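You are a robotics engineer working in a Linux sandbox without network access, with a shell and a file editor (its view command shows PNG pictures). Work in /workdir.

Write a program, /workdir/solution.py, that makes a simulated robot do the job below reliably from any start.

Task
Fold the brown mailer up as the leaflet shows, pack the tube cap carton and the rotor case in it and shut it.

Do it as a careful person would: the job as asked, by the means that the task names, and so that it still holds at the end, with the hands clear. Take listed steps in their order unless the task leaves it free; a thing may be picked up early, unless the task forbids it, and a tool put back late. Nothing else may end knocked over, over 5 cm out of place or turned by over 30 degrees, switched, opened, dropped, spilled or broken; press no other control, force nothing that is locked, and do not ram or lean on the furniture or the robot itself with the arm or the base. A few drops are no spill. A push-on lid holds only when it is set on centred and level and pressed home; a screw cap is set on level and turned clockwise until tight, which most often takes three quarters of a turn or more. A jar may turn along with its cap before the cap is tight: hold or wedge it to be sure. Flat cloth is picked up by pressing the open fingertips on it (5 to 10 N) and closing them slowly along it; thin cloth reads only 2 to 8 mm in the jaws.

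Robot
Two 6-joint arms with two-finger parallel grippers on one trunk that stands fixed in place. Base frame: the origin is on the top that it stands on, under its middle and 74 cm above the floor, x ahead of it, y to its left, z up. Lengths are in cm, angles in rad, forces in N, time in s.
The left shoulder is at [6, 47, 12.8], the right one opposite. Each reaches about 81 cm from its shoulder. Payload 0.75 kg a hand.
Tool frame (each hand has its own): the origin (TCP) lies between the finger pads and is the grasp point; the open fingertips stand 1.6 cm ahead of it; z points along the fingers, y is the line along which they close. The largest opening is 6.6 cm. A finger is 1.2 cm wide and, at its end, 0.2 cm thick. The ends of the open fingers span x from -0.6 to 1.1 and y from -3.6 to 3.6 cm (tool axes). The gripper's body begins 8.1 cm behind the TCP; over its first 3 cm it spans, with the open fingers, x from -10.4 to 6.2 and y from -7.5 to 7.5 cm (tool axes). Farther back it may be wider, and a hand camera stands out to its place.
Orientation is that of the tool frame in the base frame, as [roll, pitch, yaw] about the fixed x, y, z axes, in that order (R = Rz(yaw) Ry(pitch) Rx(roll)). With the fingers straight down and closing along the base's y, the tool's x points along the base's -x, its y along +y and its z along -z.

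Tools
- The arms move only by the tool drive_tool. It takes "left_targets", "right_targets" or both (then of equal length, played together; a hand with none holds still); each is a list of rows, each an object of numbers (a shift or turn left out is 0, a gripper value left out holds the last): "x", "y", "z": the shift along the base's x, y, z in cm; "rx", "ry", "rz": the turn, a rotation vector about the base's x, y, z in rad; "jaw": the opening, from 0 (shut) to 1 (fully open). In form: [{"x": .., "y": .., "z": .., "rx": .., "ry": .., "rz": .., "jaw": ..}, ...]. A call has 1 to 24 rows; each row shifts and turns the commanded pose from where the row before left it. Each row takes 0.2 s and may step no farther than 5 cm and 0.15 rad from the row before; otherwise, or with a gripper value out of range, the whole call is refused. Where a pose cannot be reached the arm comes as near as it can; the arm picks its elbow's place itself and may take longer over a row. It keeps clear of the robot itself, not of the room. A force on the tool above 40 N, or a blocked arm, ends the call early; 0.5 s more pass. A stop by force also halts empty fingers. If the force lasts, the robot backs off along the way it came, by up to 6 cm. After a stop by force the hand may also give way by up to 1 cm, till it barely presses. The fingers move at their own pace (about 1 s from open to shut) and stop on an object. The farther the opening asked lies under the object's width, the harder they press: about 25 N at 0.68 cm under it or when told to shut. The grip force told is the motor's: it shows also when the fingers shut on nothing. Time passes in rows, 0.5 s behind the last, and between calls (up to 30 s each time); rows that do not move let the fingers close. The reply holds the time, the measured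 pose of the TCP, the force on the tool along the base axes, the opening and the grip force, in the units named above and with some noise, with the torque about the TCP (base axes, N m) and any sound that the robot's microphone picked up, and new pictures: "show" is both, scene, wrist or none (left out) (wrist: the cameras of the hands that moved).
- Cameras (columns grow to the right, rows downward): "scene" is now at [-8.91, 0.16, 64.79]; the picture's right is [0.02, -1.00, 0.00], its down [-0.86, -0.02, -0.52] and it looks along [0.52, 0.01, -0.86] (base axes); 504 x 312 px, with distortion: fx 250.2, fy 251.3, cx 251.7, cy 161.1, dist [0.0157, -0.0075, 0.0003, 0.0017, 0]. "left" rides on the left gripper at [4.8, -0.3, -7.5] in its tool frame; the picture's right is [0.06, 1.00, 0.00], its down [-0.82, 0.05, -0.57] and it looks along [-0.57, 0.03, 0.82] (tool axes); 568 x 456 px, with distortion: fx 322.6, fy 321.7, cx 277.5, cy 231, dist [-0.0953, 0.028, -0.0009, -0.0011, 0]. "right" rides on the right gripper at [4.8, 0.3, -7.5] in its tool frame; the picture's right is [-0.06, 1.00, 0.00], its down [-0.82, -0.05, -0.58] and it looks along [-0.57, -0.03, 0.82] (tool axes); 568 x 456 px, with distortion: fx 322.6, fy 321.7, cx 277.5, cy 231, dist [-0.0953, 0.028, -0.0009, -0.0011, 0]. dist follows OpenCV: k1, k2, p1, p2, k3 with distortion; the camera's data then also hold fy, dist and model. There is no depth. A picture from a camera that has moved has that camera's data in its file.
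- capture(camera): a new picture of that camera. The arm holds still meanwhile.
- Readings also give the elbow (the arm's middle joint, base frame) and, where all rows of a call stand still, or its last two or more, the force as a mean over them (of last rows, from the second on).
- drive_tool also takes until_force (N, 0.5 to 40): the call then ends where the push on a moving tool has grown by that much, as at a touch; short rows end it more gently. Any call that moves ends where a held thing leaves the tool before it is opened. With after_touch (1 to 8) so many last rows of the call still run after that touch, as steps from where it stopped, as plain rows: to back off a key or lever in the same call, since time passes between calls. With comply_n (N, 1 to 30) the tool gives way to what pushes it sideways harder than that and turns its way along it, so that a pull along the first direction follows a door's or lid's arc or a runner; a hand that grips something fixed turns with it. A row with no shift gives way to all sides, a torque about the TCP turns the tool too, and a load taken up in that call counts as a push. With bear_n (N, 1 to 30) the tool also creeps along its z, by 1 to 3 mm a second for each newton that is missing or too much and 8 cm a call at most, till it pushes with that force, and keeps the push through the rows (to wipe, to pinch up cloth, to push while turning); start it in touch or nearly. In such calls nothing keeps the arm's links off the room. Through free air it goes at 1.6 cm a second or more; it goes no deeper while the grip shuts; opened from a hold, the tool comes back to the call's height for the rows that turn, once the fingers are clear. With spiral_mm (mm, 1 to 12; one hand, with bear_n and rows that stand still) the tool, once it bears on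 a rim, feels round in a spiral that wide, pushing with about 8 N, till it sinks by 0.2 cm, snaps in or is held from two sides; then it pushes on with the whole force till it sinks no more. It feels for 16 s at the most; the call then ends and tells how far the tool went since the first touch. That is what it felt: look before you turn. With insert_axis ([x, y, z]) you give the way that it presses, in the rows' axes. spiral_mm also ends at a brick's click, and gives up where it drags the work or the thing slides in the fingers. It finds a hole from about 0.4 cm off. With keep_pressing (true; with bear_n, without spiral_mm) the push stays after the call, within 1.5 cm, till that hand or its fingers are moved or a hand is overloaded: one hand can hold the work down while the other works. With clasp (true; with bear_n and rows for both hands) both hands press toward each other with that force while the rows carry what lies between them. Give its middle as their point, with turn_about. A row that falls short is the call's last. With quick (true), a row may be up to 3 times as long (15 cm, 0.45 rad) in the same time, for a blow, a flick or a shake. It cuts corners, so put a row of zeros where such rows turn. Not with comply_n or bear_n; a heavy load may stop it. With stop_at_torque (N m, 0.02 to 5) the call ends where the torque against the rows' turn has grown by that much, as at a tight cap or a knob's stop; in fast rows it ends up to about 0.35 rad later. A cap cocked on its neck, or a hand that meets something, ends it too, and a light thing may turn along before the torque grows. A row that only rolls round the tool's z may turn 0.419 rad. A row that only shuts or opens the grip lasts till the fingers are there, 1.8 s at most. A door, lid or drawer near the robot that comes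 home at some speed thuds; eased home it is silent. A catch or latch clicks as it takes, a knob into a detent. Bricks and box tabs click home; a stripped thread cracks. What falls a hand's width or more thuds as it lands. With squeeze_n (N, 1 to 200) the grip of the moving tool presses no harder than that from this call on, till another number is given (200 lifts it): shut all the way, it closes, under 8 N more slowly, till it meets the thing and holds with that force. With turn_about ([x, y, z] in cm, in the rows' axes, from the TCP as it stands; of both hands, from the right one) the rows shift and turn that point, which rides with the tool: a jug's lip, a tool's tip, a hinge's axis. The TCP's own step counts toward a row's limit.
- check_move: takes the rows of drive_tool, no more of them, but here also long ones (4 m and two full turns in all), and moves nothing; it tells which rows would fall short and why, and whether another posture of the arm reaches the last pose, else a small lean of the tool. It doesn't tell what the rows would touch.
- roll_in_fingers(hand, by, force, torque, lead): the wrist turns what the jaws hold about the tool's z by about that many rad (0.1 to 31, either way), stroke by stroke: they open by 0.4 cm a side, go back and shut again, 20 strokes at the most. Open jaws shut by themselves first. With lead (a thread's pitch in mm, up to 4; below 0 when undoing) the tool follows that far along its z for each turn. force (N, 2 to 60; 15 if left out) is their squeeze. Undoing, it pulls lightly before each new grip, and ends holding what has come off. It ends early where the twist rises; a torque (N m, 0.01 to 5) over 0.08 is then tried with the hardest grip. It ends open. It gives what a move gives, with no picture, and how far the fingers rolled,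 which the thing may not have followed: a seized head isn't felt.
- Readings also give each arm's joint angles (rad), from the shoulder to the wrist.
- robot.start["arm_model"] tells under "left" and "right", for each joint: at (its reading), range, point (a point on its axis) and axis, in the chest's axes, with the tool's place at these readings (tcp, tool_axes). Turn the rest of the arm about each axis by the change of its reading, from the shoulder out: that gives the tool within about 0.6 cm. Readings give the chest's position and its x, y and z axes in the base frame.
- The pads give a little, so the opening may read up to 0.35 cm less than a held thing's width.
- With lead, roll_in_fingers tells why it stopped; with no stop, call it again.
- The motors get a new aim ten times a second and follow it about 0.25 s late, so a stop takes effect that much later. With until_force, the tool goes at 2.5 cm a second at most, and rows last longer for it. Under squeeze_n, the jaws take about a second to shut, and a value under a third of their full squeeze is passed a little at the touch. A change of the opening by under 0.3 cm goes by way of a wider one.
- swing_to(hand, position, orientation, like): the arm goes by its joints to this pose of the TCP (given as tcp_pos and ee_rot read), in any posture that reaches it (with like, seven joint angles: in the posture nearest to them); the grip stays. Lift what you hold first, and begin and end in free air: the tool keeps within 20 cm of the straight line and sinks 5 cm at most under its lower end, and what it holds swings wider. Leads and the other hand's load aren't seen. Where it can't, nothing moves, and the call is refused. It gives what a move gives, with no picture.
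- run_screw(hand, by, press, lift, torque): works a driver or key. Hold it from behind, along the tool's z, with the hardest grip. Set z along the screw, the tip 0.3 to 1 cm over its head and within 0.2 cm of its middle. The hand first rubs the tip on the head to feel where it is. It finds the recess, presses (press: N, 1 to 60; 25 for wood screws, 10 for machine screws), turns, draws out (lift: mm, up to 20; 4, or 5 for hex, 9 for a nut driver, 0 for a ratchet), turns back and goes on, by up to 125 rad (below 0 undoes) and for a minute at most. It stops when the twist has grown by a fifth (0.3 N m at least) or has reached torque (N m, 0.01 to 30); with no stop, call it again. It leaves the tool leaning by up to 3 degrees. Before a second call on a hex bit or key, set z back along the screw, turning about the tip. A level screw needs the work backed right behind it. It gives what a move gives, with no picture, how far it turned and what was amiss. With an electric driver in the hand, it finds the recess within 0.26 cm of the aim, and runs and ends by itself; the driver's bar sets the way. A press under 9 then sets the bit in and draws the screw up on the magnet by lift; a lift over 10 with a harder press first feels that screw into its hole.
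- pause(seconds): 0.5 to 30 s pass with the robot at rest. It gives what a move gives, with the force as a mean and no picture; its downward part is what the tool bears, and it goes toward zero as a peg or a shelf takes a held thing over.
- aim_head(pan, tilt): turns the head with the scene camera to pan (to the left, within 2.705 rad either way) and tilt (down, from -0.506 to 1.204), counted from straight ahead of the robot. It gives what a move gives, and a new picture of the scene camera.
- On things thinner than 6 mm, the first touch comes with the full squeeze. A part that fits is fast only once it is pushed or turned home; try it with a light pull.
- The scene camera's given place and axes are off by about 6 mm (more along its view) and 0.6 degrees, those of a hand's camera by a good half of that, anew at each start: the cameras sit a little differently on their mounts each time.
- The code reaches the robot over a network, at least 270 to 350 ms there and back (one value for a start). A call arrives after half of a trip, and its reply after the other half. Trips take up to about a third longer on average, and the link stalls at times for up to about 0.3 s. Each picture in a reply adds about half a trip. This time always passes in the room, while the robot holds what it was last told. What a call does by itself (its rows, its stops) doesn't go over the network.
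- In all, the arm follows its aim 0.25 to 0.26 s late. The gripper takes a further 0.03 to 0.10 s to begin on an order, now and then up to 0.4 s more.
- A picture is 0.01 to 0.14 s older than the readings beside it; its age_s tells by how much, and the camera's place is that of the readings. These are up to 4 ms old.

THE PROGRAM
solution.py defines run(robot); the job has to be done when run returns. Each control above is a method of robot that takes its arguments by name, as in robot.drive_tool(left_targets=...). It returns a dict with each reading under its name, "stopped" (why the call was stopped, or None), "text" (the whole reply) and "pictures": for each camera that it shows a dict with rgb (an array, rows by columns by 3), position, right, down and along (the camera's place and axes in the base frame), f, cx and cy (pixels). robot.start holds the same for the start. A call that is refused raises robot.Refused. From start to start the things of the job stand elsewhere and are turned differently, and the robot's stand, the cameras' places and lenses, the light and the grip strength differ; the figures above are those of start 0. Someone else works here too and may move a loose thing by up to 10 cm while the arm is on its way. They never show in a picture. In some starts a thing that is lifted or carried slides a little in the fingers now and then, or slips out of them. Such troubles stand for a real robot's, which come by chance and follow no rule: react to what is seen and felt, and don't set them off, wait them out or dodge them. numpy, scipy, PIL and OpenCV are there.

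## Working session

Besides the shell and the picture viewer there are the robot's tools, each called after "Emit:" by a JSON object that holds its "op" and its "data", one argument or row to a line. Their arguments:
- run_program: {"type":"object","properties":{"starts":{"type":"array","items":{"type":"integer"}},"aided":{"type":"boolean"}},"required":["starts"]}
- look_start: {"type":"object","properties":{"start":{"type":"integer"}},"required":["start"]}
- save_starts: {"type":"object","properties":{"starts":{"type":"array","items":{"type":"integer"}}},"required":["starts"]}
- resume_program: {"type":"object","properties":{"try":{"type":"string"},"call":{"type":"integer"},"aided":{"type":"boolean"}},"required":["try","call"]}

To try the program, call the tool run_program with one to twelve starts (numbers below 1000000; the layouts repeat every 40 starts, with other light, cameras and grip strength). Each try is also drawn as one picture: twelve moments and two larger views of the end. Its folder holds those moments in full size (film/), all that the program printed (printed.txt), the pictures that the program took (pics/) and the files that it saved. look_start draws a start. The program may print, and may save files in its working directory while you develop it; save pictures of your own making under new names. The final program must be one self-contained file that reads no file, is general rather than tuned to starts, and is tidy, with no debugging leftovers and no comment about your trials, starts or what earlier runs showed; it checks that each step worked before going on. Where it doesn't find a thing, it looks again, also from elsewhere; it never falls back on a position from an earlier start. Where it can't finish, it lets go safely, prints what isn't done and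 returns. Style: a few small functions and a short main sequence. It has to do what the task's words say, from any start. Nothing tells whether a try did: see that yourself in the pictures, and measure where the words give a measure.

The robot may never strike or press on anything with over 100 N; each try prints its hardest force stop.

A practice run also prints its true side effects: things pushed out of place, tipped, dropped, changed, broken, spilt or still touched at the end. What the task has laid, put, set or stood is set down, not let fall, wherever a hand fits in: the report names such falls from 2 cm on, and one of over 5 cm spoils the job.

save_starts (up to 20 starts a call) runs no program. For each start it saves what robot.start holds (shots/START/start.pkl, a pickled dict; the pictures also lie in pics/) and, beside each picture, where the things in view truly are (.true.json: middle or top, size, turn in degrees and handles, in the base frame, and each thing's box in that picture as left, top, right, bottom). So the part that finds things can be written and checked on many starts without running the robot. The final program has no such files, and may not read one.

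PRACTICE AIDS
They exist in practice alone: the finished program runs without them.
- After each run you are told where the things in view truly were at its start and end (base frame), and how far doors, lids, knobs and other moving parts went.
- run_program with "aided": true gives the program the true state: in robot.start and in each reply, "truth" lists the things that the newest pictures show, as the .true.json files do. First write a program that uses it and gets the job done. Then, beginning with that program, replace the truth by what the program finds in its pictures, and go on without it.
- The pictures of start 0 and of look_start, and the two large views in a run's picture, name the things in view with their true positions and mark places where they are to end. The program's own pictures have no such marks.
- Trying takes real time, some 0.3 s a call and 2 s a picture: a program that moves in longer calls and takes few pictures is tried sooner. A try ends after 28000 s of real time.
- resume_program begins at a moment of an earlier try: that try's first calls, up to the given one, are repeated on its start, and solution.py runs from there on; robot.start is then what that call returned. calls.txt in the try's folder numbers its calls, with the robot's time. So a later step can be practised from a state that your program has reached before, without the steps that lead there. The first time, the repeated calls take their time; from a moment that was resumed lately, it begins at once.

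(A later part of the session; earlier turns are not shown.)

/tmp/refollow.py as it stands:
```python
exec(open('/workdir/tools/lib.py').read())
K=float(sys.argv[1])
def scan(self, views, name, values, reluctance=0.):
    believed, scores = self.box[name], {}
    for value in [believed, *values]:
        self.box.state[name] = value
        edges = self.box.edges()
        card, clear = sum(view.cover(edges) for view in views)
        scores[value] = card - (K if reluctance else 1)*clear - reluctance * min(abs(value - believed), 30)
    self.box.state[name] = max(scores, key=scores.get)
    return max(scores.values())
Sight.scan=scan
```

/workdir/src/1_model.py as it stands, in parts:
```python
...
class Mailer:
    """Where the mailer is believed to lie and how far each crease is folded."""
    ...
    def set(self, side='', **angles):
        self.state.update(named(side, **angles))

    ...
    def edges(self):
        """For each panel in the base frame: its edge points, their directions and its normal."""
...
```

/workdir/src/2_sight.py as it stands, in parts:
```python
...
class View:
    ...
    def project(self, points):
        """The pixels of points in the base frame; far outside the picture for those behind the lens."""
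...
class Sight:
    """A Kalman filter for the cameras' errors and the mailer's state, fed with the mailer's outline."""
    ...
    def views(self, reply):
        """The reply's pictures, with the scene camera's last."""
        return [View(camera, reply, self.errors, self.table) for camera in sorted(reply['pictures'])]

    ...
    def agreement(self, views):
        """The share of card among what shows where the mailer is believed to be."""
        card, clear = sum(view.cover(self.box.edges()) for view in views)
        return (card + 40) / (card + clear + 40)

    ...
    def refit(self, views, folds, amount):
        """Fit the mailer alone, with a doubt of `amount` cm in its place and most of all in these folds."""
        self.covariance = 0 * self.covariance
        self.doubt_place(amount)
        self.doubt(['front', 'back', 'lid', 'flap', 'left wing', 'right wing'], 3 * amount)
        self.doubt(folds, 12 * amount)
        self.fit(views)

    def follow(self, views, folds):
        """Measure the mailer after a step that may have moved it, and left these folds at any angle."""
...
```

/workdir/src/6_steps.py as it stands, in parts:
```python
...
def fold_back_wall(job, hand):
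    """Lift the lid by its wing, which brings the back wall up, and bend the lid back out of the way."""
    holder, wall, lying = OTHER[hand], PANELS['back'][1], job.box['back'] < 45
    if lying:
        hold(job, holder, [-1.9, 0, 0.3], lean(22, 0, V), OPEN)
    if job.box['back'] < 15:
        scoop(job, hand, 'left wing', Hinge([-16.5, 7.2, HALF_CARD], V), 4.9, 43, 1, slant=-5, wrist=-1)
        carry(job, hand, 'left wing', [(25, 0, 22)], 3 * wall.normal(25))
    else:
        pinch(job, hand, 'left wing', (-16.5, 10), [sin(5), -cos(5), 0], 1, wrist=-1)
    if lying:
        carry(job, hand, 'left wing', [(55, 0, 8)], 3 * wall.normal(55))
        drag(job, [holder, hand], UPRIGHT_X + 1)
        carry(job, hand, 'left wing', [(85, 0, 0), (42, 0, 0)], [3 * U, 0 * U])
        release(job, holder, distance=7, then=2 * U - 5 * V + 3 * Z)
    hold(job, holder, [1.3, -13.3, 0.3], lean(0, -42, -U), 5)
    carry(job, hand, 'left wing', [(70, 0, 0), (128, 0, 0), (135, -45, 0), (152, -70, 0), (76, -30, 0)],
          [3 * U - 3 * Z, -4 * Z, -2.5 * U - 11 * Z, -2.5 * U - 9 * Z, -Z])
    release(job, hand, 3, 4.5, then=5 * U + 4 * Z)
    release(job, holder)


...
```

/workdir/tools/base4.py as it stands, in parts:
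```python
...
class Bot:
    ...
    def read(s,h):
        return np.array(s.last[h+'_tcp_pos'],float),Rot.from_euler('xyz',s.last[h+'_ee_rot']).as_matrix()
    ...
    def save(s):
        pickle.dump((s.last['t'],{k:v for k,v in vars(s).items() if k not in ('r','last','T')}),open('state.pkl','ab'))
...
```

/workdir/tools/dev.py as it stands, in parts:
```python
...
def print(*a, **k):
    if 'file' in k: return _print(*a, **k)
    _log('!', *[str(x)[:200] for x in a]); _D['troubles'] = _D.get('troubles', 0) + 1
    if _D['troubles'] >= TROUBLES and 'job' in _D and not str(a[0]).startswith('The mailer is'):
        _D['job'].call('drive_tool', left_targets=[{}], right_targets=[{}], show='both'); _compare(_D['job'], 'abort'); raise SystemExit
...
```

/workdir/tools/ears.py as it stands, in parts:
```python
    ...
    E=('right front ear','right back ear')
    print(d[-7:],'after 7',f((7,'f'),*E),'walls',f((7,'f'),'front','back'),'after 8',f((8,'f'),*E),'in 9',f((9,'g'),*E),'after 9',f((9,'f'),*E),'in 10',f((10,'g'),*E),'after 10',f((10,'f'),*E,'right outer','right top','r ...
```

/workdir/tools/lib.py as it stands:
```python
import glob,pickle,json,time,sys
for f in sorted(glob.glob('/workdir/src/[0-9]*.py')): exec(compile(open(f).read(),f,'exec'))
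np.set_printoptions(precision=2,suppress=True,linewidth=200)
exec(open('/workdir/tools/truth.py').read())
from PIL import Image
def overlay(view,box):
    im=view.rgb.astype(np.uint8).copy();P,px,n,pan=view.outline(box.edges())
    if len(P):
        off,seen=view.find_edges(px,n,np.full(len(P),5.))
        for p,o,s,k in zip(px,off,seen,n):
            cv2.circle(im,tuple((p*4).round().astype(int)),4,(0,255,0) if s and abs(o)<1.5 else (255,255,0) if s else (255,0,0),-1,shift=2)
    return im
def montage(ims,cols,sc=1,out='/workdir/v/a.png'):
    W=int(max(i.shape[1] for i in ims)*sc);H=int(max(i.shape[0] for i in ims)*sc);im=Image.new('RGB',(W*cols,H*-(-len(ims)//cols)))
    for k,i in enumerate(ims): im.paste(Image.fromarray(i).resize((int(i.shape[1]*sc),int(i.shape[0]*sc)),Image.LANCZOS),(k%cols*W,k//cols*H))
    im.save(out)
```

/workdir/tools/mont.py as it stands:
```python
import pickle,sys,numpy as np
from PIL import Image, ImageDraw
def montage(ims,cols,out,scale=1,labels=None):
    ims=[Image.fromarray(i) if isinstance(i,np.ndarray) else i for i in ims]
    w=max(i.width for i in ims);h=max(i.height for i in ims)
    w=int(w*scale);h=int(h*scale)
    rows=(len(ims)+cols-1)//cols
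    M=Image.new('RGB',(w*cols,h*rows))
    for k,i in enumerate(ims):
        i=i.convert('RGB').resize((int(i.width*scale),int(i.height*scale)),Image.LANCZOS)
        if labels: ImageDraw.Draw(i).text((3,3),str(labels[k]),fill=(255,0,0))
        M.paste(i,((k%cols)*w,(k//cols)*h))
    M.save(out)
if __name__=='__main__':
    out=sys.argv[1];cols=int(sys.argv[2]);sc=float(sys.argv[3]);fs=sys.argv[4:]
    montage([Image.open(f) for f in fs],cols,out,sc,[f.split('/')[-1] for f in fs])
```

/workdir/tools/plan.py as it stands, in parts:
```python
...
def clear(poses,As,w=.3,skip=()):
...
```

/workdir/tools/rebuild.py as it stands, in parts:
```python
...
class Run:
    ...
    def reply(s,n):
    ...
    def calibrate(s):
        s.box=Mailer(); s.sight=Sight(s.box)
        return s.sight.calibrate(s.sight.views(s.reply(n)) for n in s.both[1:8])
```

```bash
cd /workdir; cat src/4_moves.py; ls runs/093_start125/pics/*.png | xargs -n1 basename | tr '\n' ' ' | sed 's/.png//g'
```

```text
# ---------------------------------------------------------------- moving

OPEN = 6.6
FULL_SQUEEZE = 200
ROWS_PER_CALL = 24
ARM_ALOFT, FOREARM_UP = np.array([0.6, -0.41, 1.75]), np.array([0, -0.15, -0.3, 0, 0, 0])


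class Goal(NamedTuple):
    """A pose of the fingertips, with the opening and the push to have there; None keeps what is."""
    point: np.ndarray = None
    axes: np.ndarray = None
    jaw: float = None
    force: np.ndarray = 0 * Z
    stride: float = 2.


class Arm:
    """What one arm was last told, in its true joint angles."""

    def __init__(self, hand, reply):
        self.hand, self.offsets, self.tip, self.jaw = hand, np.zeros(6), TIP, OPEN
        self.halt(reply)

    def measured(self, reply):
        return read_joints(reply, self.hand) + self.offsets

    def halt(self, reply):
        """Take note of a stop, which leaves the commanded pose only roughly known."""
        self.q, self.way, self.force, self.unsure = self.measured(reply), np.zeros(6), 0 * Z, True
        self.command = forward(self.hand, self.q - self.offsets + lead(self.hand, self.q, self.way))

    def row(self, q, force, jaw):
        """The row that brings the soft joints to q, with this push at the fingertips."""
        self.way = np.clip(self.way + (q - self.q) / 0.002, -1, 1)
        self.q, self.force, self.jaw = q, force, jaw
        push = force @ jacobian(self.hand, q, self.tip)[:3] / STIFFNESS
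        place, rotation = forward(self.hand, q - self.offsets + lead(self.hand, q, self.way) + push)
        shift, twist = place - self.command[0], rotvec(rotation @ self.command[1].T)
        share = 1 / max(1, norm(shift) / 4.95, norm(twist) / 0.149)
        self.command = self.command[0] + share * shift, spin(share * twist) @ self.command[1]
        values = np.r_[share * shift, share * twist, np.clip(jaw / OPEN, 0, 1)]
        return dict(zip(('x', 'y', 'z', 'rx', 'ry', 'rz', 'jaw'), values.tolist()))


class Job:
    """The robot, what is known about the mailer and the items, and moves in the mailer's frame."""

    def __init__(self, robot):
        self.robot, self.reply, self.box = robot, robot.start, Mailer()
        self.sight = Sight(self.box)
        self.arms = {hand: Arm(hand, self.reply) for hand in SIDE}
        self.packed, self.grips, self.clicks = {}, [], 0

    def call(self, control, **arguments):
        try:
            self.reply = getattr(self.robot, control)(**arguments)
        except self.robot.Refused as refusal:
            raise Trouble(f'{control} was refused: {refusal}') from None
        self.clicks += 'click' in self.reply['text']

    def width(self, hand):
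        return self.reply[f'{hand}_grip_width']

    def pose(self, hand, measured=False):
        """The fingertips' place and axes as last told, or as measured."""
        arm = self.arms[hand]
        place, rotation = forward(hand, arm.measured(self.reply) if measured else arm.q)
        return self.box.from_base(place + rotation @ arm.tip), self.box.axes.T @ rotation

    def lag(self, hand):
        return self.pose(hand, measured=True)[0] - self.pose(hand)[0]

    def fixed(self, point, axes, jaw=OPEN):
        """The goal for a pose that is given in the base frame."""
        return Goal(self.box.from_base(point), self.box.axes.T @ axes, jaw)

    def joints(self, hand, point, axes, wrist):
        rotation = self.box.axes @ axes
        q = inverse(hand, self.box.to_base(point) - rotation @ self.arms[hand].tip, rotation, wrist)
        if q is None:
            raise Trouble(f'the {hand} hand cannot reach')
        return q

    def plan(self, hand, goals):
        """The joint angles, push and opening for each row of straight moves through these goals."""
        arm, plan = self.arms[hand], []
        last = Goal(*self.pose(hand), arm.jaw, arm.force @ self.box.axes)
        for goal in goals:
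            goal = Goal(*(old if new is None else new for old, new in zip(last, goal)))
            shift, twist, push = goal.point - last.point, rotvec(goal.axes @ last.axes.T), goal.force - last.force
            count = 1 + int(max(norm(shift) / goal.stride, norm(twist) / 0.11, norm(push) / 5))
            for k in np.arange(1, count + 1) / count:
                q = self.joints(hand, last.point + k * shift, spin(k * twist) @ last.axes, np.sign(arm.q[4]))
                plan.append((q, self.box.axes @ (last.force + k * push), last.jaw + k * (goal.jaw - last.jaw)))
            last = goal
        if abs(np.diff([arm.q] + [q for q, _, _ in plan], axis=0)).max() > 0.8:
            raise Trouble(f'the {hand} wrist cannot follow')
        return plan

    def route(self, hand, goal, tip=TIP, wrist=1):
        """A plan that goes by the joints through free air. Where the arm needs a swing, it comes from above."""
        arm, plan = self.arms[hand], []
        arm.tip = tip
        stations = [self.joints(hand, goal.point, goal.axes, wrist)]
        if arm.unsure or wrist * arm.q[4] < 0:
            stations.insert(0, stations[0] + FOREARM_UP)
            self.swing(hand, np.r_[ARM_ALOFT, stations[0][3:]])
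        for start, end in zip([arm.q] + stations, stations):
            poses = [forward(hand, q) for q in np.linspace(start, end, 21)]
            count = 1 + int(20 * max(max(norm(b[0] - a[0]) / 4, norm(rotvec(b[1] @ a[1].T)) / 0.13)
                                     for a, b in zip(poses, poses[1:])))
            plan += [(q, 0 * Z, goal.jaw) for q in np.linspace(start, end, count + 1)[1:]]
        return plan

    def swing(self, hand, q):
        arm = self.arms[hand]
        place, rotation = forward(hand, q - arm.offsets)
        self.call('swing_to', hand=hand, position=place.tolist(), like=np.insert(q, 2, 0).tolist(),
                  orientation=Rotation.from_matrix(rotation).as_euler('xyz').tolist())
        if self.reply['stopped']:
            self.halt()
            raise Trouble(self.reply['stopped'])
        arm.way, arm.q, arm.command, arm.unsure = np.sign(q - arm.q), q, (place, rotation), False

    def halt(self):
        for arm in self.arms.values():
            arm.halt(self.reply)

    def play(self, plans, wait=1, show='none', stops=3, **options):
        """Run these hands' plans together. Go on after a harmless stop; raise Trouble after any other."""
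        count = max(map(len, plans.values())) + wait
        plans = {hand: plan + plan[-1:] * (count - len(plan)) for hand, plan in plans.items()}
        for first in range(0, count, ROWS_PER_CALL):
            end = first + ROWS_PER_CALL
            rows = {f'{hand}_targets': [self.arms[hand].row(*state) for state in plan[first:end]]
                    for hand, plan in plans.items()}
            self.call('drive_tool', **rows, **options, show=show if end >= count else 'none')
            stopped, cut = self.reply['stopped'], re.search(r'row (\d+).*', self.reply['text'])
            if stopped or cut:
                reached = first + (int(cut[1]) - 1 if cut else 0)
                rest = {hand: plans[hand][reached:] if hand in plans else [(arm.q, arm.force, arm.jaw)]
                        for hand, arm in self.arms.items()}
                self.halt()
                if not stopped:  # a row that only falls short leaves the pushes on
                    for hand, arm in self.arms.items():
                        arm.row(arm.q, rest[hand][0][1], arm.jaw)
                if not stops or (stopped and 'left the tool' not in stopped):
                    raise Trouble(stopped or cut[0])
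                return self.play(rest, 1, show, stops - 1, **options)

    def move(self, hand, *goals, **options):
        self.play({hand: self.plan(hand, goals)}, **options)

    def to_post(self, hand, x, y, z, forward_lean, outward_lean, roll):
        """The route to a pose for looking, which is given for the left hand and mirrored for the right."""
        s = SIDE[hand]
        axes = lean(forward_lean, s * outward_lean, s * U) @ turn(Z, s * roll)
        return self.route(hand, self.fixed([x, s * y, z], axes))

    def look_from(self, *pose):
        self.play({hand: self.to_post(hand, *pose) for hand in SIDE}, 2, 'both')
        return self.sight.views(self.reply)

    def survey(self, folds=()):
        """Take the hands out of the way, and measure where the mailer is and how far these folds stand."""
        self.sight.follow(self.look_from(*LOOKOUT), folds)

    def approach(self, hand, goal, tip=TIP, wrist=1, folds=()):
        """Travel to a goal near the mailer and measure the mailer once more from there."""
        self.play({hand: self.route(hand, goal, tip, wrist)}, 2, 'wrist')
        self.sight.glance(self.sight.views(self.reply), folds)

    def grip(self, hand, least=0.1, most=0.7, force=0 * Z, squeeze=FULL_SQUEEZE):
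        """Shut the jaws, and make sure by their width that they hold the right thing."""
        self.move(hand, Goal(jaw=0, force=force), wait=1, squeeze_n=squeeze)
        if not least < self.width(hand) < most:
            raise Trouble(f'the {hand} hand missed its grip')
000_left 000_right 000_scene 001_scene 005_left 005_right 005_scene 006_left 006_right 006_scene 007_left 007_right 007_scene 008_left 008_right 008_scene 009_left 009_right 009_scene 010_left 010_right 010_scene 011_left 011_right 011_scene 014_left 014_right 014_scene 015_left 015_right 015_scene 016_left 016_right 016_scene 017_left 020_right 029_left 029_right 029_scene 030_left 050_left 050_right 050_scene 051_left 051_right 051_scene 052_left 052_right 052_scene 053_right 064_left 064_right 064_scene 065_left 065_right 065_scene 066_left 066_right 066_scene 067_right 077_left 077_right 077_scene 078_left 078_right 078_scene 079_left 079_right 079_scene 080_right 090_left 090_right 090_scene 091_left 091_right 091_scene 092_left 092_right 092_scene 093_left 095_right 103_left 103_right 103_scene 104_left 124_left 124_right 124_scene 125_left 125_right 125_scene 126_left 126_right 126_scene 127_left 129_right 137_left 137_right 137_scene 138_left 147_left 147_right 147_scene 148_left 148_right 148_scene 149_left 149_right 149_scene 150_left 169_left 169_right 169_scene 170_left 170_right 170_scene 171_left 171_right 171_scene 172_left 174_right 180_left 180_right 180_scene 181_left 190_left 190_right 190_scene 191_left 191_right 191_scene 192_left 192_right 192_scene 193_left 211_left 211_right 211_scene 212_left 212_right 212_scene 213_left 213_right 213_scene 214_left 232_left 232_right 232_scene 233_left 233_right 233_scene 234_left 234_right 234_scene 235_left 237_right 244_left 244_right 244_scene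 245_left 253_left 253_right 253_scene 254_left 254_right 254_scene 255_left 255_right 255_scene 256_left 274_left 274_right 274_scene 275_left 275_right 275_scene 276_left 276_right 276_scene 277_left 295_left 295_right 295_scene 296_left 296_right 296_scene 297_left 297_right 297_scene 298_right 301_left 308_left 308_right 308_scene 309_left 309_right 309_scene 310_left 310_right 310_scene 311_right 314_left 321_left 321_right 321_scene 322_left 322_right 322_scene 323_left 323_right 323_scene 324_right 327_left 334_left 334_right 334_scene 335_left 335_right 335_scene 336_left 336_right 336_scene 337_right 340_left 347_left 347_right 347_scene 348_left 348_right 348_scene 349_left 349_right 349_scene 350_right 353_left 360_left 360_right 360_scene 361_left 361_right 361_scene 362_left 362_right 362_scene 363_right 366_left 373_left 373_right 373_scene 374_left 374_right 374_scene 375_left 375_right 375_scene 376_right 379_left 386_left 386_right 386_scene 387_left 387_right 387_scene 388_left 388_right 388_scene 389_right 392_left 399_left 399_right 399_scene 400_left 400_right 400_scene 401_left 401_right 401_scene 402_right 405_left 412_left 412_right 412_scene 413_left 413_right 413_scene 414_left 414_right 414_scene 415_right 418_left 425_left 425_right 425_scene 
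```

```bash
cd /workdir; cat > /tmp/r125.py <<'EOF'
exec(open('/workdir/tools/rebuild.py').read())
np.set_printoptions(precision=2,suppress=True)
R=Run('/workdir/runs/093_start125',125); print(R.calibrate(), R.sight.table)
b=R.box
def show(t): print(t,' '.join(f'{b[k]:5.1f}' for k in ('x','y','heading'))+' | '+' '.join(f'{k}={b[k]:4.0f}' for k in ('front','back','lid','flap','left wing','right wing','left inner','right inner')),flush=True)
show('cal')
for n,f,st in [(14,[],{}),(29,[],{}),(50,['left inner'],{'left inner':20}),(64,['right inner'],{'right inner':20}),(77,['front'],{'front':19}),(90,['front'],{'front':78}),(103,[],{})]+[(n,['left wing'],{'left wing':18}) for n in (124,137,147,169,180,190,211,232,244,253,274,295)]:
    b.state.update(st)
    v=R.sight.views(R.reply(n)); a=R.sight.agreement(v); R.sight.follow(v,f); show(f'{n} {a:.2f}')
EOF
python3 /tmp/r125.py; P=runs/093_start125/pics; python3 tools/mont.py /tmp/m.png 3 0.75 $P/124_left.png $P/124_right.png $P/124_scene.png $P/295_left.png $P/295_right.png $P/295_scene.png
```

```text
True {'left': array([-0.15, -0.06], dtype=float32), 'right': array([-0.07,  0.07], dtype=float32), 'scene': array([-0.07,  0.07], dtype=float32)}
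cal  24.8   1.1  16.3 | front=   0 back=   0 lid=   0 flap=   0 left wing=   0 right wing=   0 left inner=   0 right inner=   0
14 0.97  24.8   1.2  16.3 | front=  -0 back=   0 lid=  -0 flap=  -0 left wing=  -1 right wing=  -1 left inner=   0 right inner=   0
29 0.82  22.7  -0.7   1.0 | front=  -1 back=   0 lid=  -1 flap=  -1 left wing=  -1 right wing=  -1 left inner=   0 right inner=   0
50 0.95  22.7  -0.3   1.3 | front=  -1 back=   1 lid=  -2 flap=  -1 left wing=  -1 right wing=  -0 left inner=  19 right inner=   0
64 0.96  22.6  -0.5   1.7 | front=  -0 back=   1 lid=  -2 flap=  -1 left wing=  -0 right wing=   0 left inner=  19 right inner=  19
77 0.96  22.8  -0.6   0.9 | front=  19 back=   1 lid=  -2 flap=  -1 left wing=  -1 right wing=  -0 left inner=  19 right inner=  19
90 0.95  22.8  -1.5   0.8 | front=  68 back=   1 lid=  -2 flap=  -2 left wing=  -1 right wing=  -1 left inner=  19 right inner=  19
103 0.66  31.6  -0.5   0.1 | front=  67 back=   0 lid=  -0 flap=  -1 left wing=  -2 right wing=  -1 left inner=  19 right inner=  19
124 0.87  30.9   1.8  -3.0 | front=  67 back=   0 lid=   0 flap=  -1 left wing=  -1 right wing=  -1 left inner=  19 right inner=  19
137 0.91  32.0   0.3  -2.3 | front=  67 back=  -0 lid=   1 flap=  -1 left wing=  -1 right wing=  -1 left inner=  19 right inner=  19
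147 0.98  32.1   0.3  -2.1 | front=  67 back=  -0 lid=   1 flap=  -2 left wing=   5 right wing=  -1 left inner=  19 right inner=  19
169 0.91  31.7   2.2  -3.1 | front=  67 back=  -0 lid=   1 flap=  -1 left wing=  -1 right wing=  -1 left inner=  19 right inner=  19
180 0.90  32.1  -0.3  -2.3 | front=  67 back=  -0 lid=   1 flap=  -1 left wing=  -1 right wing=  -1 left inner=  19 right inner=  19
190 0.98  32.1  -0.3  -2.5 | front=  67 back=   0 lid=   1 flap=  -2 left wing=   7 right wing=  -1 left inner=  19 right inner=  19
211 0.97  32.2  -0.1  -1.8 | front=  67 back=   0 lid=   1 flap=  -2 left wing=   9 right wing=  -1 left inner=  19 right inner=  19
232 0.92  31.9   1.7  -2.4 | front=  67 back=   0 lid=   1 flap=  -1 left wing=   1 right wing=  -1 left inner=  19 right inner=  19
244 0.92  32.1  -0.4  -2.1 | front=  67 back=   0 lid=   0 flap=  -1 left wing=  -0 right wing=  -1 left inner=  19 right inner=  19
253 0.97  32.1  -0.1  -1.8 | front=  67 back=   0 lid=   1 flap=  -2 left wing=   8 right wing=  -1 left inner=  19 right inner=  19
274 0.96  32.1   0.2  -2.8 | front=  67 back=   0 lid=   1 flap=  -2 left wing=   7 right wing=  -1 left inner=  19 right inner=  19
295 0.96  32.0   0.6  -3.7 | front=  67 back=   0 lid=   1 flap=  -2 left wing=  13 right wing=  -1 left inner=  19 right inner=  19
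```

View /tmp/m.png

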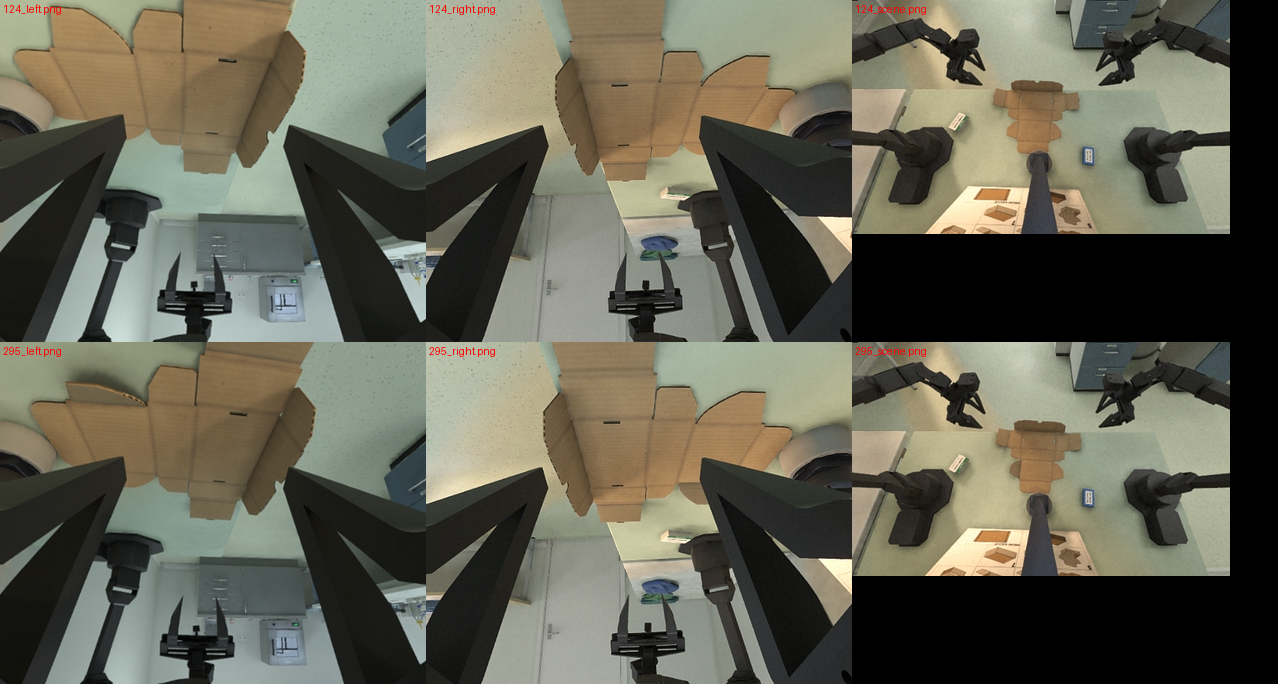

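```bash
cd /workdir; cat > /tmp/r125b.py <<'EOF'
exec(open('/workdir/tools/rebuild.py').read())
np.set_printoptions(precision=2,suppress=True)
R=Run('/workdir/runs/093_start125',125); R.calibrate()
b=R.box
pickle.dump((R.sight.errors,R.sight.table,R.sight.covariance),open('/tmp/c125.pkl','wb'))
b.set(x=31.6,y=-.5,heading=0,front=67,left_inner=19,right_inner=19)
tiles=[]
def tile(v,txt):
    im=cv2.resize(v.rgb.astype(np.uint8),None,fx=2,fy=2,interpolation=cv2.INTER_CUBIC)
    for p,_,_ in b.edges():
        for q in v.project(p): 
            if q[0]>-1e3: cv2.circle(im,(int(q[0]*2),int(q[1]*2)),1,(255,0,255),-1)
    im=im[:260,:520].copy(); cv2.putText(im,txt,(5,250),0,.7,(255,0,0),2); return im
for n in (124,147,169,190,211,232,253,274,295,308,321,425):
    b.set(left_wing=18)
    v=R.sight.views(R.reply(n)); R.sight.follow(v,['left wing'])
    tiles.append(tile(v[0],f"{n} {b['left wing']:.0f}"))
Image.fromarray(np.vstack([np.hstack(tiles[i:i+3]) for i in range(0,12,3)])).save('/tmp/m.png')
EOF
python3 /tmp/r125b.py
```

```text
(no output)
```

View /tmp/m.png

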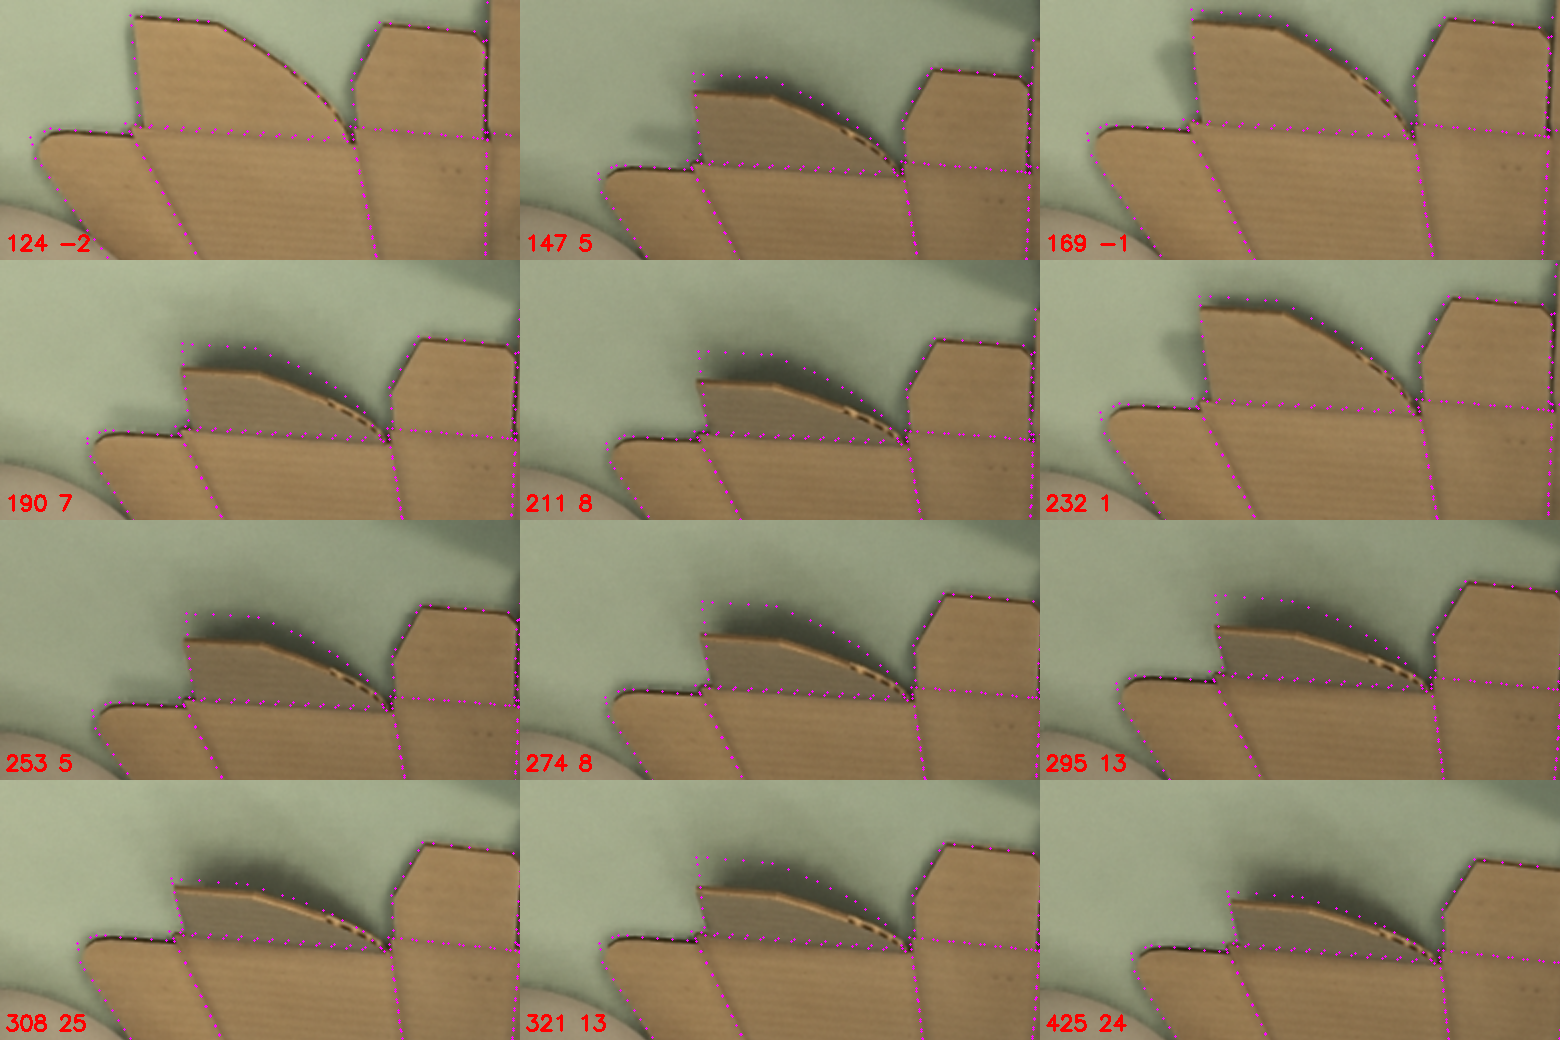

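```bash
cd /workdir; cat > /tmp/r125c.py <<'EOF'
exec(open('/workdir/tools/rebuild.py').read())
np.set_printoptions(precision=2,suppress=True,linewidth=200)
R=Run('/workdir/runs/093_start125',125); R.box=b=Mailer(); R.sight=Sight(b)
R.sight.errors,R.sight.table,R.sight.covariance=pickle.load(open('/tmp/c125.pkl','rb'))
rows=[]
for n in (147,295,425):
    vs=R.sight.views(R.reply(n)); t=[]
    for v in vs:
        im=v.rgb.astype(np.uint8).copy(); im[v.card>0]=im[v.card>0]*.5+[127,0,0]; im[v.clear>0]=im[v.clear>0]*.5+[0,0,127]
        t.append(cv2.resize(im,(568,456)))
    rows.append(np.hstack(t))
    if n==295:
        v=vs[0]
        for r in range(30,95,3): print(r,v.rgb[r,105],v.tint[r,105],round(float(v.light[r,105]),2),v.card[r,105],v.clear[r,105])
Image.fromarray(np.vstack(rows[:2])).save('/tmp/m.png')
EOF
python3 /tmp/r125c.py; ls tools
```

```text
30 [125. 130. 104.] [0.11 0.24] 0.83 0.0 1.0
33 [115. 119.  94.] [0.11 0.24] 0.77 0.0 1.0
36 [106. 110.  87.] [0.11 0.24] 0.71 0.0 1.0
39 [ 98. 102.  80.] [0.11 0.25] 0.66 1.0 0.0
42 [91. 94. 74.] [0.12 0.25] 0.6 1.0 0.0
45 [79. 82. 63.] [0.12 0.27] 0.54 1.0 0.0
48 [73. 75. 58.] [0.12 0.27] 0.49 1.0 0.0
51 [67. 68. 53.] [0.14 0.29] 0.45 1.0 0.0
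54 [91. 73. 47.] [0.34 0.64] 0.49 1.0 0.0
57 [131. 109.  76.] [0.32 0.57] 0.68 1.0 0.0
60 [111.  98.  73.] [0.27 0.46] 0.63 1.0 0.0
63 [108.  96.  70.] [0.26 0.46] 0.62 1.0 0.0
66 [109.  97.  72.] [0.26 0.44] 0.62 1.0 0.0
69 [106.  94.  70.] [0.26 0.45] 0.61 1.0 0.0
72 [107.  95.  70.] [0.25 0.45] 0.62 1.0 0.0
75 [106.  94.  70.] [0.26 0.44] 0.61 1.0 0.0
78 [97. 85. 63.] [0.28 0.46] 0.57 1.0 0.0
81 [117.  95.  65.] [0.35 0.6 ] 0.61 1.0 0.0
84 [129. 103.  70.] [0.36 0.63] 0.66 1.0 0.0
87 [132. 106.  71.] [0.35 0.64] 0.68 1.0 0.0
90 [140. 114.  77.] [0.35 0.63] 0.72 1.0 0.0
93 [140. 115.  77.] [0.34 0.62] 0.73 1.0 0.0
base0.py
base1.py
base2.py
base3.py
base4.py
build.py
cal1.py
calib.py
cls.py
colour.py
creases.py
dev.py
dry.py
drypack.py
ears.py
ed.py
flat.py
front.py
geo.py
handview.py
ident.py
ident2.py
ident3.py
itemset.py
itemtest.py
itemview.py
kin.py
l.sh
last.sh
lib.py
mont.py
outline.py
plan.py
pose.py
prof.py
rebuild.py
recal.py
refollow.py
s.sh
show.py
st.py
t.sh
tab.py
tr.py
truth.py
vis0.py
x_crease.py
x_probe.py
x_sabotage.py
```

View /tmp/m.png

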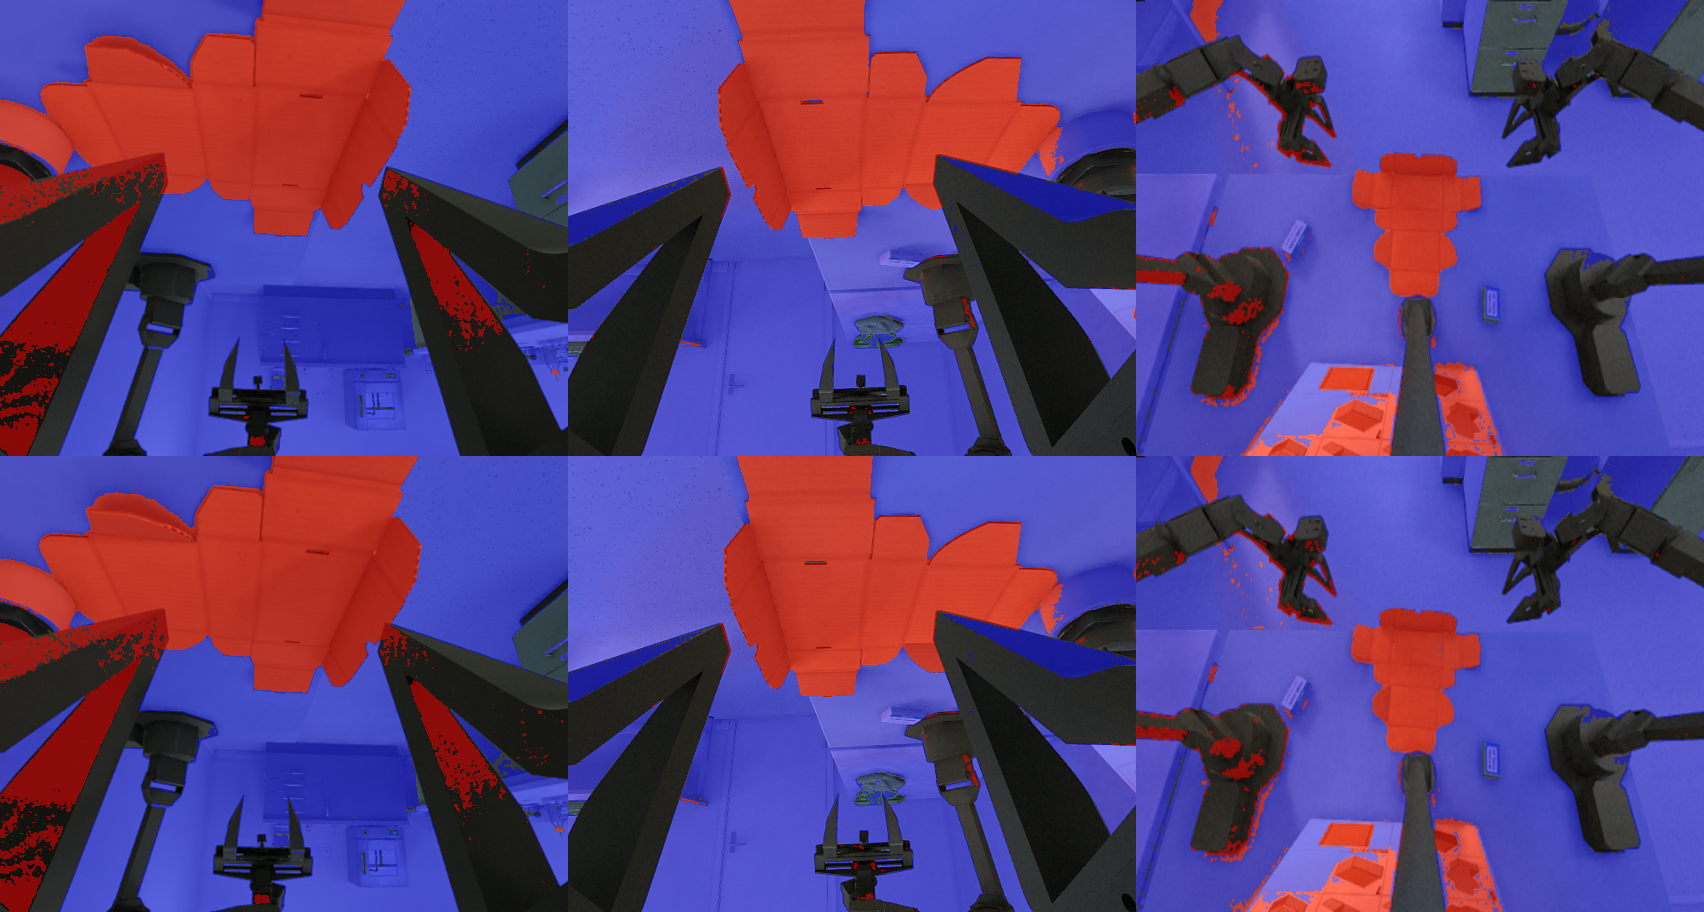

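```bash
cd /workdir; ls shots | sort -n | tr '\n' ' '; echo; ls runs | grep -E '^0(8[4-9]|9[0-3])' | tr '\n' ' '; cat tools/colour.py | head -40; cat tools/refollow.py | head -40
```

```text
0 1 2 3 4 5 6 7 8 9 10 11 12 13 14 15 16 17 18 19 20 21 22 23 24 25 26 27 28 29 30 31 32 33 34 35 36 37 38 39 98 105 112 114 115 116 117 118 119 120 121 123 124 125 145 
084_start103 084_start110 084_start82 084_start85 084_start87 084_start89 084_start94 084_start95 084_start96 084_start97 084_start98 084_start99 086_start98 087_start98 088_start100 088_start101 088_start102 088_start104 088_start105 088_start106 088_start107 088_start108 088_start109 088_start111 088_start113 088_start138 090_start112 090_start114 090_start115 090_start116 090_start117 090_start118 090_start119 090_start120 090_start121 090_start123 090_start124 090_start145 092_start126 092_start128 092_start130 092_start131 092_start132 092_start133 092_start135 092_start143 092_start150 092_start155 092_start156 092_start164 093_start122 093_start125 093_start127 093_start129 093_start134 093_start136 093_start137 093_start139 093_start160 093_start161 093_start178 093_start185 """collect card / non-card pixel features from snapshots"""
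exec(open('/workdir/tools/lib.py').read())
rng=np.random.default_rng(0);rows=[]
for d in sorted(glob.glob('/workdir/runs/06[5-9]_*')):
    st=int(d.split('start')[1]);T={};first={}
    fs=sorted(glob.glob(d+'/snap*.pkl'))
    for i,f in enumerate(fs):
        s=pickle.load(open(f,'rb'));r=s['reply'];T.update(truth_of(r.get('truth',[])))
        if s['errors'] is None or i<8 or not ('survey' in s['tag'] or 'approach' in s['tag']) or 'x' not in T: continue
        b=Mailer();b.state={**s['box'],**{k:v for k,v in T.items() if k in s['box']}}
        if T.get('tilt',0)>1: continue
        for c in r['pictures']:
            if c not in s['table']: continue
            v=View(c,r,s['errors'],s['table']);m=v.silhouette(b.edges());k=np.ones((13,13) if c=='scene' else (25,25),np.uint8)
            G=cv2.GaussianBlur(v.rgb,(0,0),.8)[...,1]+6
            g=np.stack(np.meshgrid(np.arange(-5,30),np.arange(-40,40),[0]),-1).reshape(-1,3);px=v.project(g);ok=v.shows(px)&(sample(v.clear,px)>.9)
            tb=np.median(sample(G,px)[ok]) if ok.sum()>20 else np.nan
            first.setdefault(c,tb)
            near=cv2.dilate(m,np.ones((121,121),np.uint8))
            for lab,mask in ((1,(cv2.erode(m,k)>0)&(v.card>0)),(0,(cv2.dilate(m,k)==0)&(v.card>0)&(near>0))):
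                idx=np.flatnonzero(mask)
                if len(idx)<50: continue
                idx=rng.choice(idx,max(1,len(idx)//300))
                for j in idx: rows.append((lab,st,c=='scene',*v.tint.reshape(-1,2)[j],v.light.flat[j],G.flat[j],tb,first[c]))
np.save('/tmp/col.npy',np.array(rows))
"""refollow.py RUNGLOB: replay the surveys with the present code; print errors against the truth"""
exec(open('/workdir/tools/lib.py').read())
for d in sorted(glob.glob(f'/workdir/runs/{sys.argv[1]}')):
    step=None;todo=[];E=[]
    for l in open(d+'/log.txt'):
        m=re.match(r'== \d+ (\w+) (\w+)',l)
        if m: step=next((s for s in STEPS if s[0].__name__==m[1] and s[1]==m[2]),None)
        m=re.match(r' +#(\d+) follow',l)
        if m and step: todo.append((int(m[1]),step))
    for n,step in todo:
        if len(sys.argv)>2 and str(n) not in sys.argv[2:]: continue
        S=pickle.load(open(f'{d}/snap{n:03d}.pkl','rb'));T=truth_of(S['reply']['truth'])
        b=Mailer();b.state=dict(S['box']);s=Sight(b);s.errors,s.table=S['errors'],S['table'];s.covariance=np.zeros((30+len(b.state),)*2)
        s.follow(s.views(S['reply']),list(step[2]))
        out={short(f):(round(T[f]),round(b[f]-T[f])) for f in list(step[2])+['lid','back','front'] if f in T and abs(b[f]-T[f])>(11 if b[f]==90 else 7)}
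        if 'x' not in T: continue
        e=[b['x']-T['x'],b['y']-T['y'],wrap(b['heading']-T['heading'])/4];E.append(e)
        if out or norm(e)>.7: print(d[-11:],n,step[0].__name__,np.round(e,1),out,flush=True)
    print(d[-11:],'mean',np.mean(E,0),'sd',np.std(E,0),flush=True)
```

Emit:
{"op": "save_starts", "data": {
  "starts": [126,128,130,131,132,133,135,143,150,155,156,164,122,127,129,134,136,137,139,160]
}}

```text
shots/126: start.pkl, pics/000_scene.true.json, pics/000_right.true.json, pics/000_left.true.json
shots/128: start.pkl, pics/000_scene.true.json, pics/000_right.true.json, pics/000_left.true.json
shots/130: start.pkl, pics/000_scene.true.json, pics/000_right.true.json, pics/000_left.true.json
shots/131: start.pkl, pics/000_scene.true.json, pics/000_right.true.json, pics/000_left.true.json
shots/132: start.pkl, pics/000_scene.true.json, pics/000_right.true.json, pics/000_left.true.json
shots/133: start.pkl, pics/000_scene.true.json, pics/000_right.true.json, pics/000_left.true.json
shots/135: start.pkl, pics/000_scene.true.json, pics/000_right.true.json, pics/000_left.true.json
shots/143: start.pkl, pics/000_scene.true.json, pics/000_right.true.json, pics/000_left.true.json
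shots/150: start.pkl, pics/000_scene.true.json, pics/000_right.true.json, pics/000_left.true.json
shots/155: start.pkl, pics/000_scene.true.json, pics/000_right.true.json, pics/000_left.true.json
shots/156: start.pkl, pics/000_scene.true.json, pics/000_right.true.json, pics/000_left.true.json
shots/164: start.pkl, pics/000_scene.true.json, pics/000_right.true.json, pics/000_left.true.json
shots/122: start.pkl, pics/000_scene.true.json, pics/000_right.true.json, pics/000_left.true.json
shots/127: start.pkl, pics/000_scene.true.json, pics/000_right.true.json, pics/000_left.true.json
shots/129: start.pkl, pics/000_scene.true.json, pics/000_right.true.json, pics/000_left.true.json
shots/134: start.pkl, pics/000_scene.true.json, pics/000_right.true.json, pics/000_left.true.json
shots/136: start.pkl, pics/000_scene.true.json, pics/000_right.true.json, pics/000_left.true.json
shots/137: start.pkl, pics/000_scene.true.json, pics/000_right.true.json, pics/000_left.true.json
shots/139: start.pkl, pics/000_scene.true.json, pics/000_right.true.json, pics/000_left.true.json
shots/160: start.pkl, pics/000_scene.true.json, pics/000_right.true.json, pics/000_left.true.json
```

Emit:
{"op": "save_starts", "data": {
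  "starts": [161,178,185,100,101,102,104,106,107,108,109,111,113,138,103,110,82,85,87,89]
}}

```text
shots/161: start.pkl, pics/000_scene.true.json, pics/000_right.true.json, pics/000_left.true.json
shots/178: start.pkl, pics/000_scene.true.json, pics/000_right.true.json, pics/000_left.true.json
shots/185: start.pkl, pics/000_scene.true.json, pics/000_right.true.json, pics/000_left.true.json
shots/100: start.pkl, pics/000_scene.true.json, pics/000_right.true.json, pics/000_left.true.json
shots/101: start.pkl, pics/000_scene.true.json, pics/000_right.true.json, pics/000_left.true.json
shots/102: start.pkl, pics/000_scene.true.json, pics/000_right.true.json, pics/000_left.true.json
shots/104: start.pkl, pics/000_scene.true.json, pics/000_right.true.json, pics/000_left.true.json
shots/106: start.pkl, pics/000_scene.true.json, pics/000_right.true.json, pics/000_left.true.json
shots/107: start.pkl, pics/000_scene.true.json, pics/000_right.true.json, pics/000_left.true.json
shots/108: start.pkl, pics/000_scene.true.json, pics/000_right.true.json, pics/000_left.true.json
shots/109: start.pkl, pics/000_scene.true.json, pics/000_right.true.json, pics/000_left.true.json
shots/111: start.pkl, pics/000_scene.true.json, pics/000_right.true.json, pics/000_left.true.json
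shots/113: start.pkl, pics/000_scene.true.json, pics/000_right.true.json, pics/000_left.true.json
shots/138: start.pkl, pics/000_scene.true.json, pics/000_right.true.json, pics/000_left.true.json
shots/103: start.pkl, pics/000_scene.true.json, pics/000_right.true.json, pics/000_left.true.json
shots/110: start.pkl, pics/000_scene.true.json, pics/000_right.true.json, pics/000_left.true.json
shots/82: start.pkl, pics/000_scene.true.json, pics/000_right.true.json, pics/000_left.true.json
shots/85: start.pkl, pics/000_scene.true.json, pics/000_right.true.json, pics/000_left.true.json
shots/87: start.pkl, pics/000_scene.true.json, pics/000_right.true.json, pics/000_left.true.json
shots/89: start.pkl, pics/000_scene.true.json, pics/000_right.true.json, pics/000_left.true.json
```

Emit:
{"op": "save_starts", "data": {
  "starts": [94,95,96,97,99]
}}

```text
shots/94: start.pkl, pics/000_scene.true.json, pics/000_right.true.json, pics/000_left.true.json
shots/95: start.pkl, pics/000_scene.true.json, pics/000_right.true.json, pics/000_left.true.json
shots/96: start.pkl, pics/000_scene.true.json, pics/000_right.true.json, pics/000_left.true.json
shots/97: start.pkl, pics/000_scene.true.json, pics/000_right.true.json, pics/000_left.true.json
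shots/99: start.pkl, pics/000_scene.true.json, pics/000_right.true.json, pics/000_left.true.json
```

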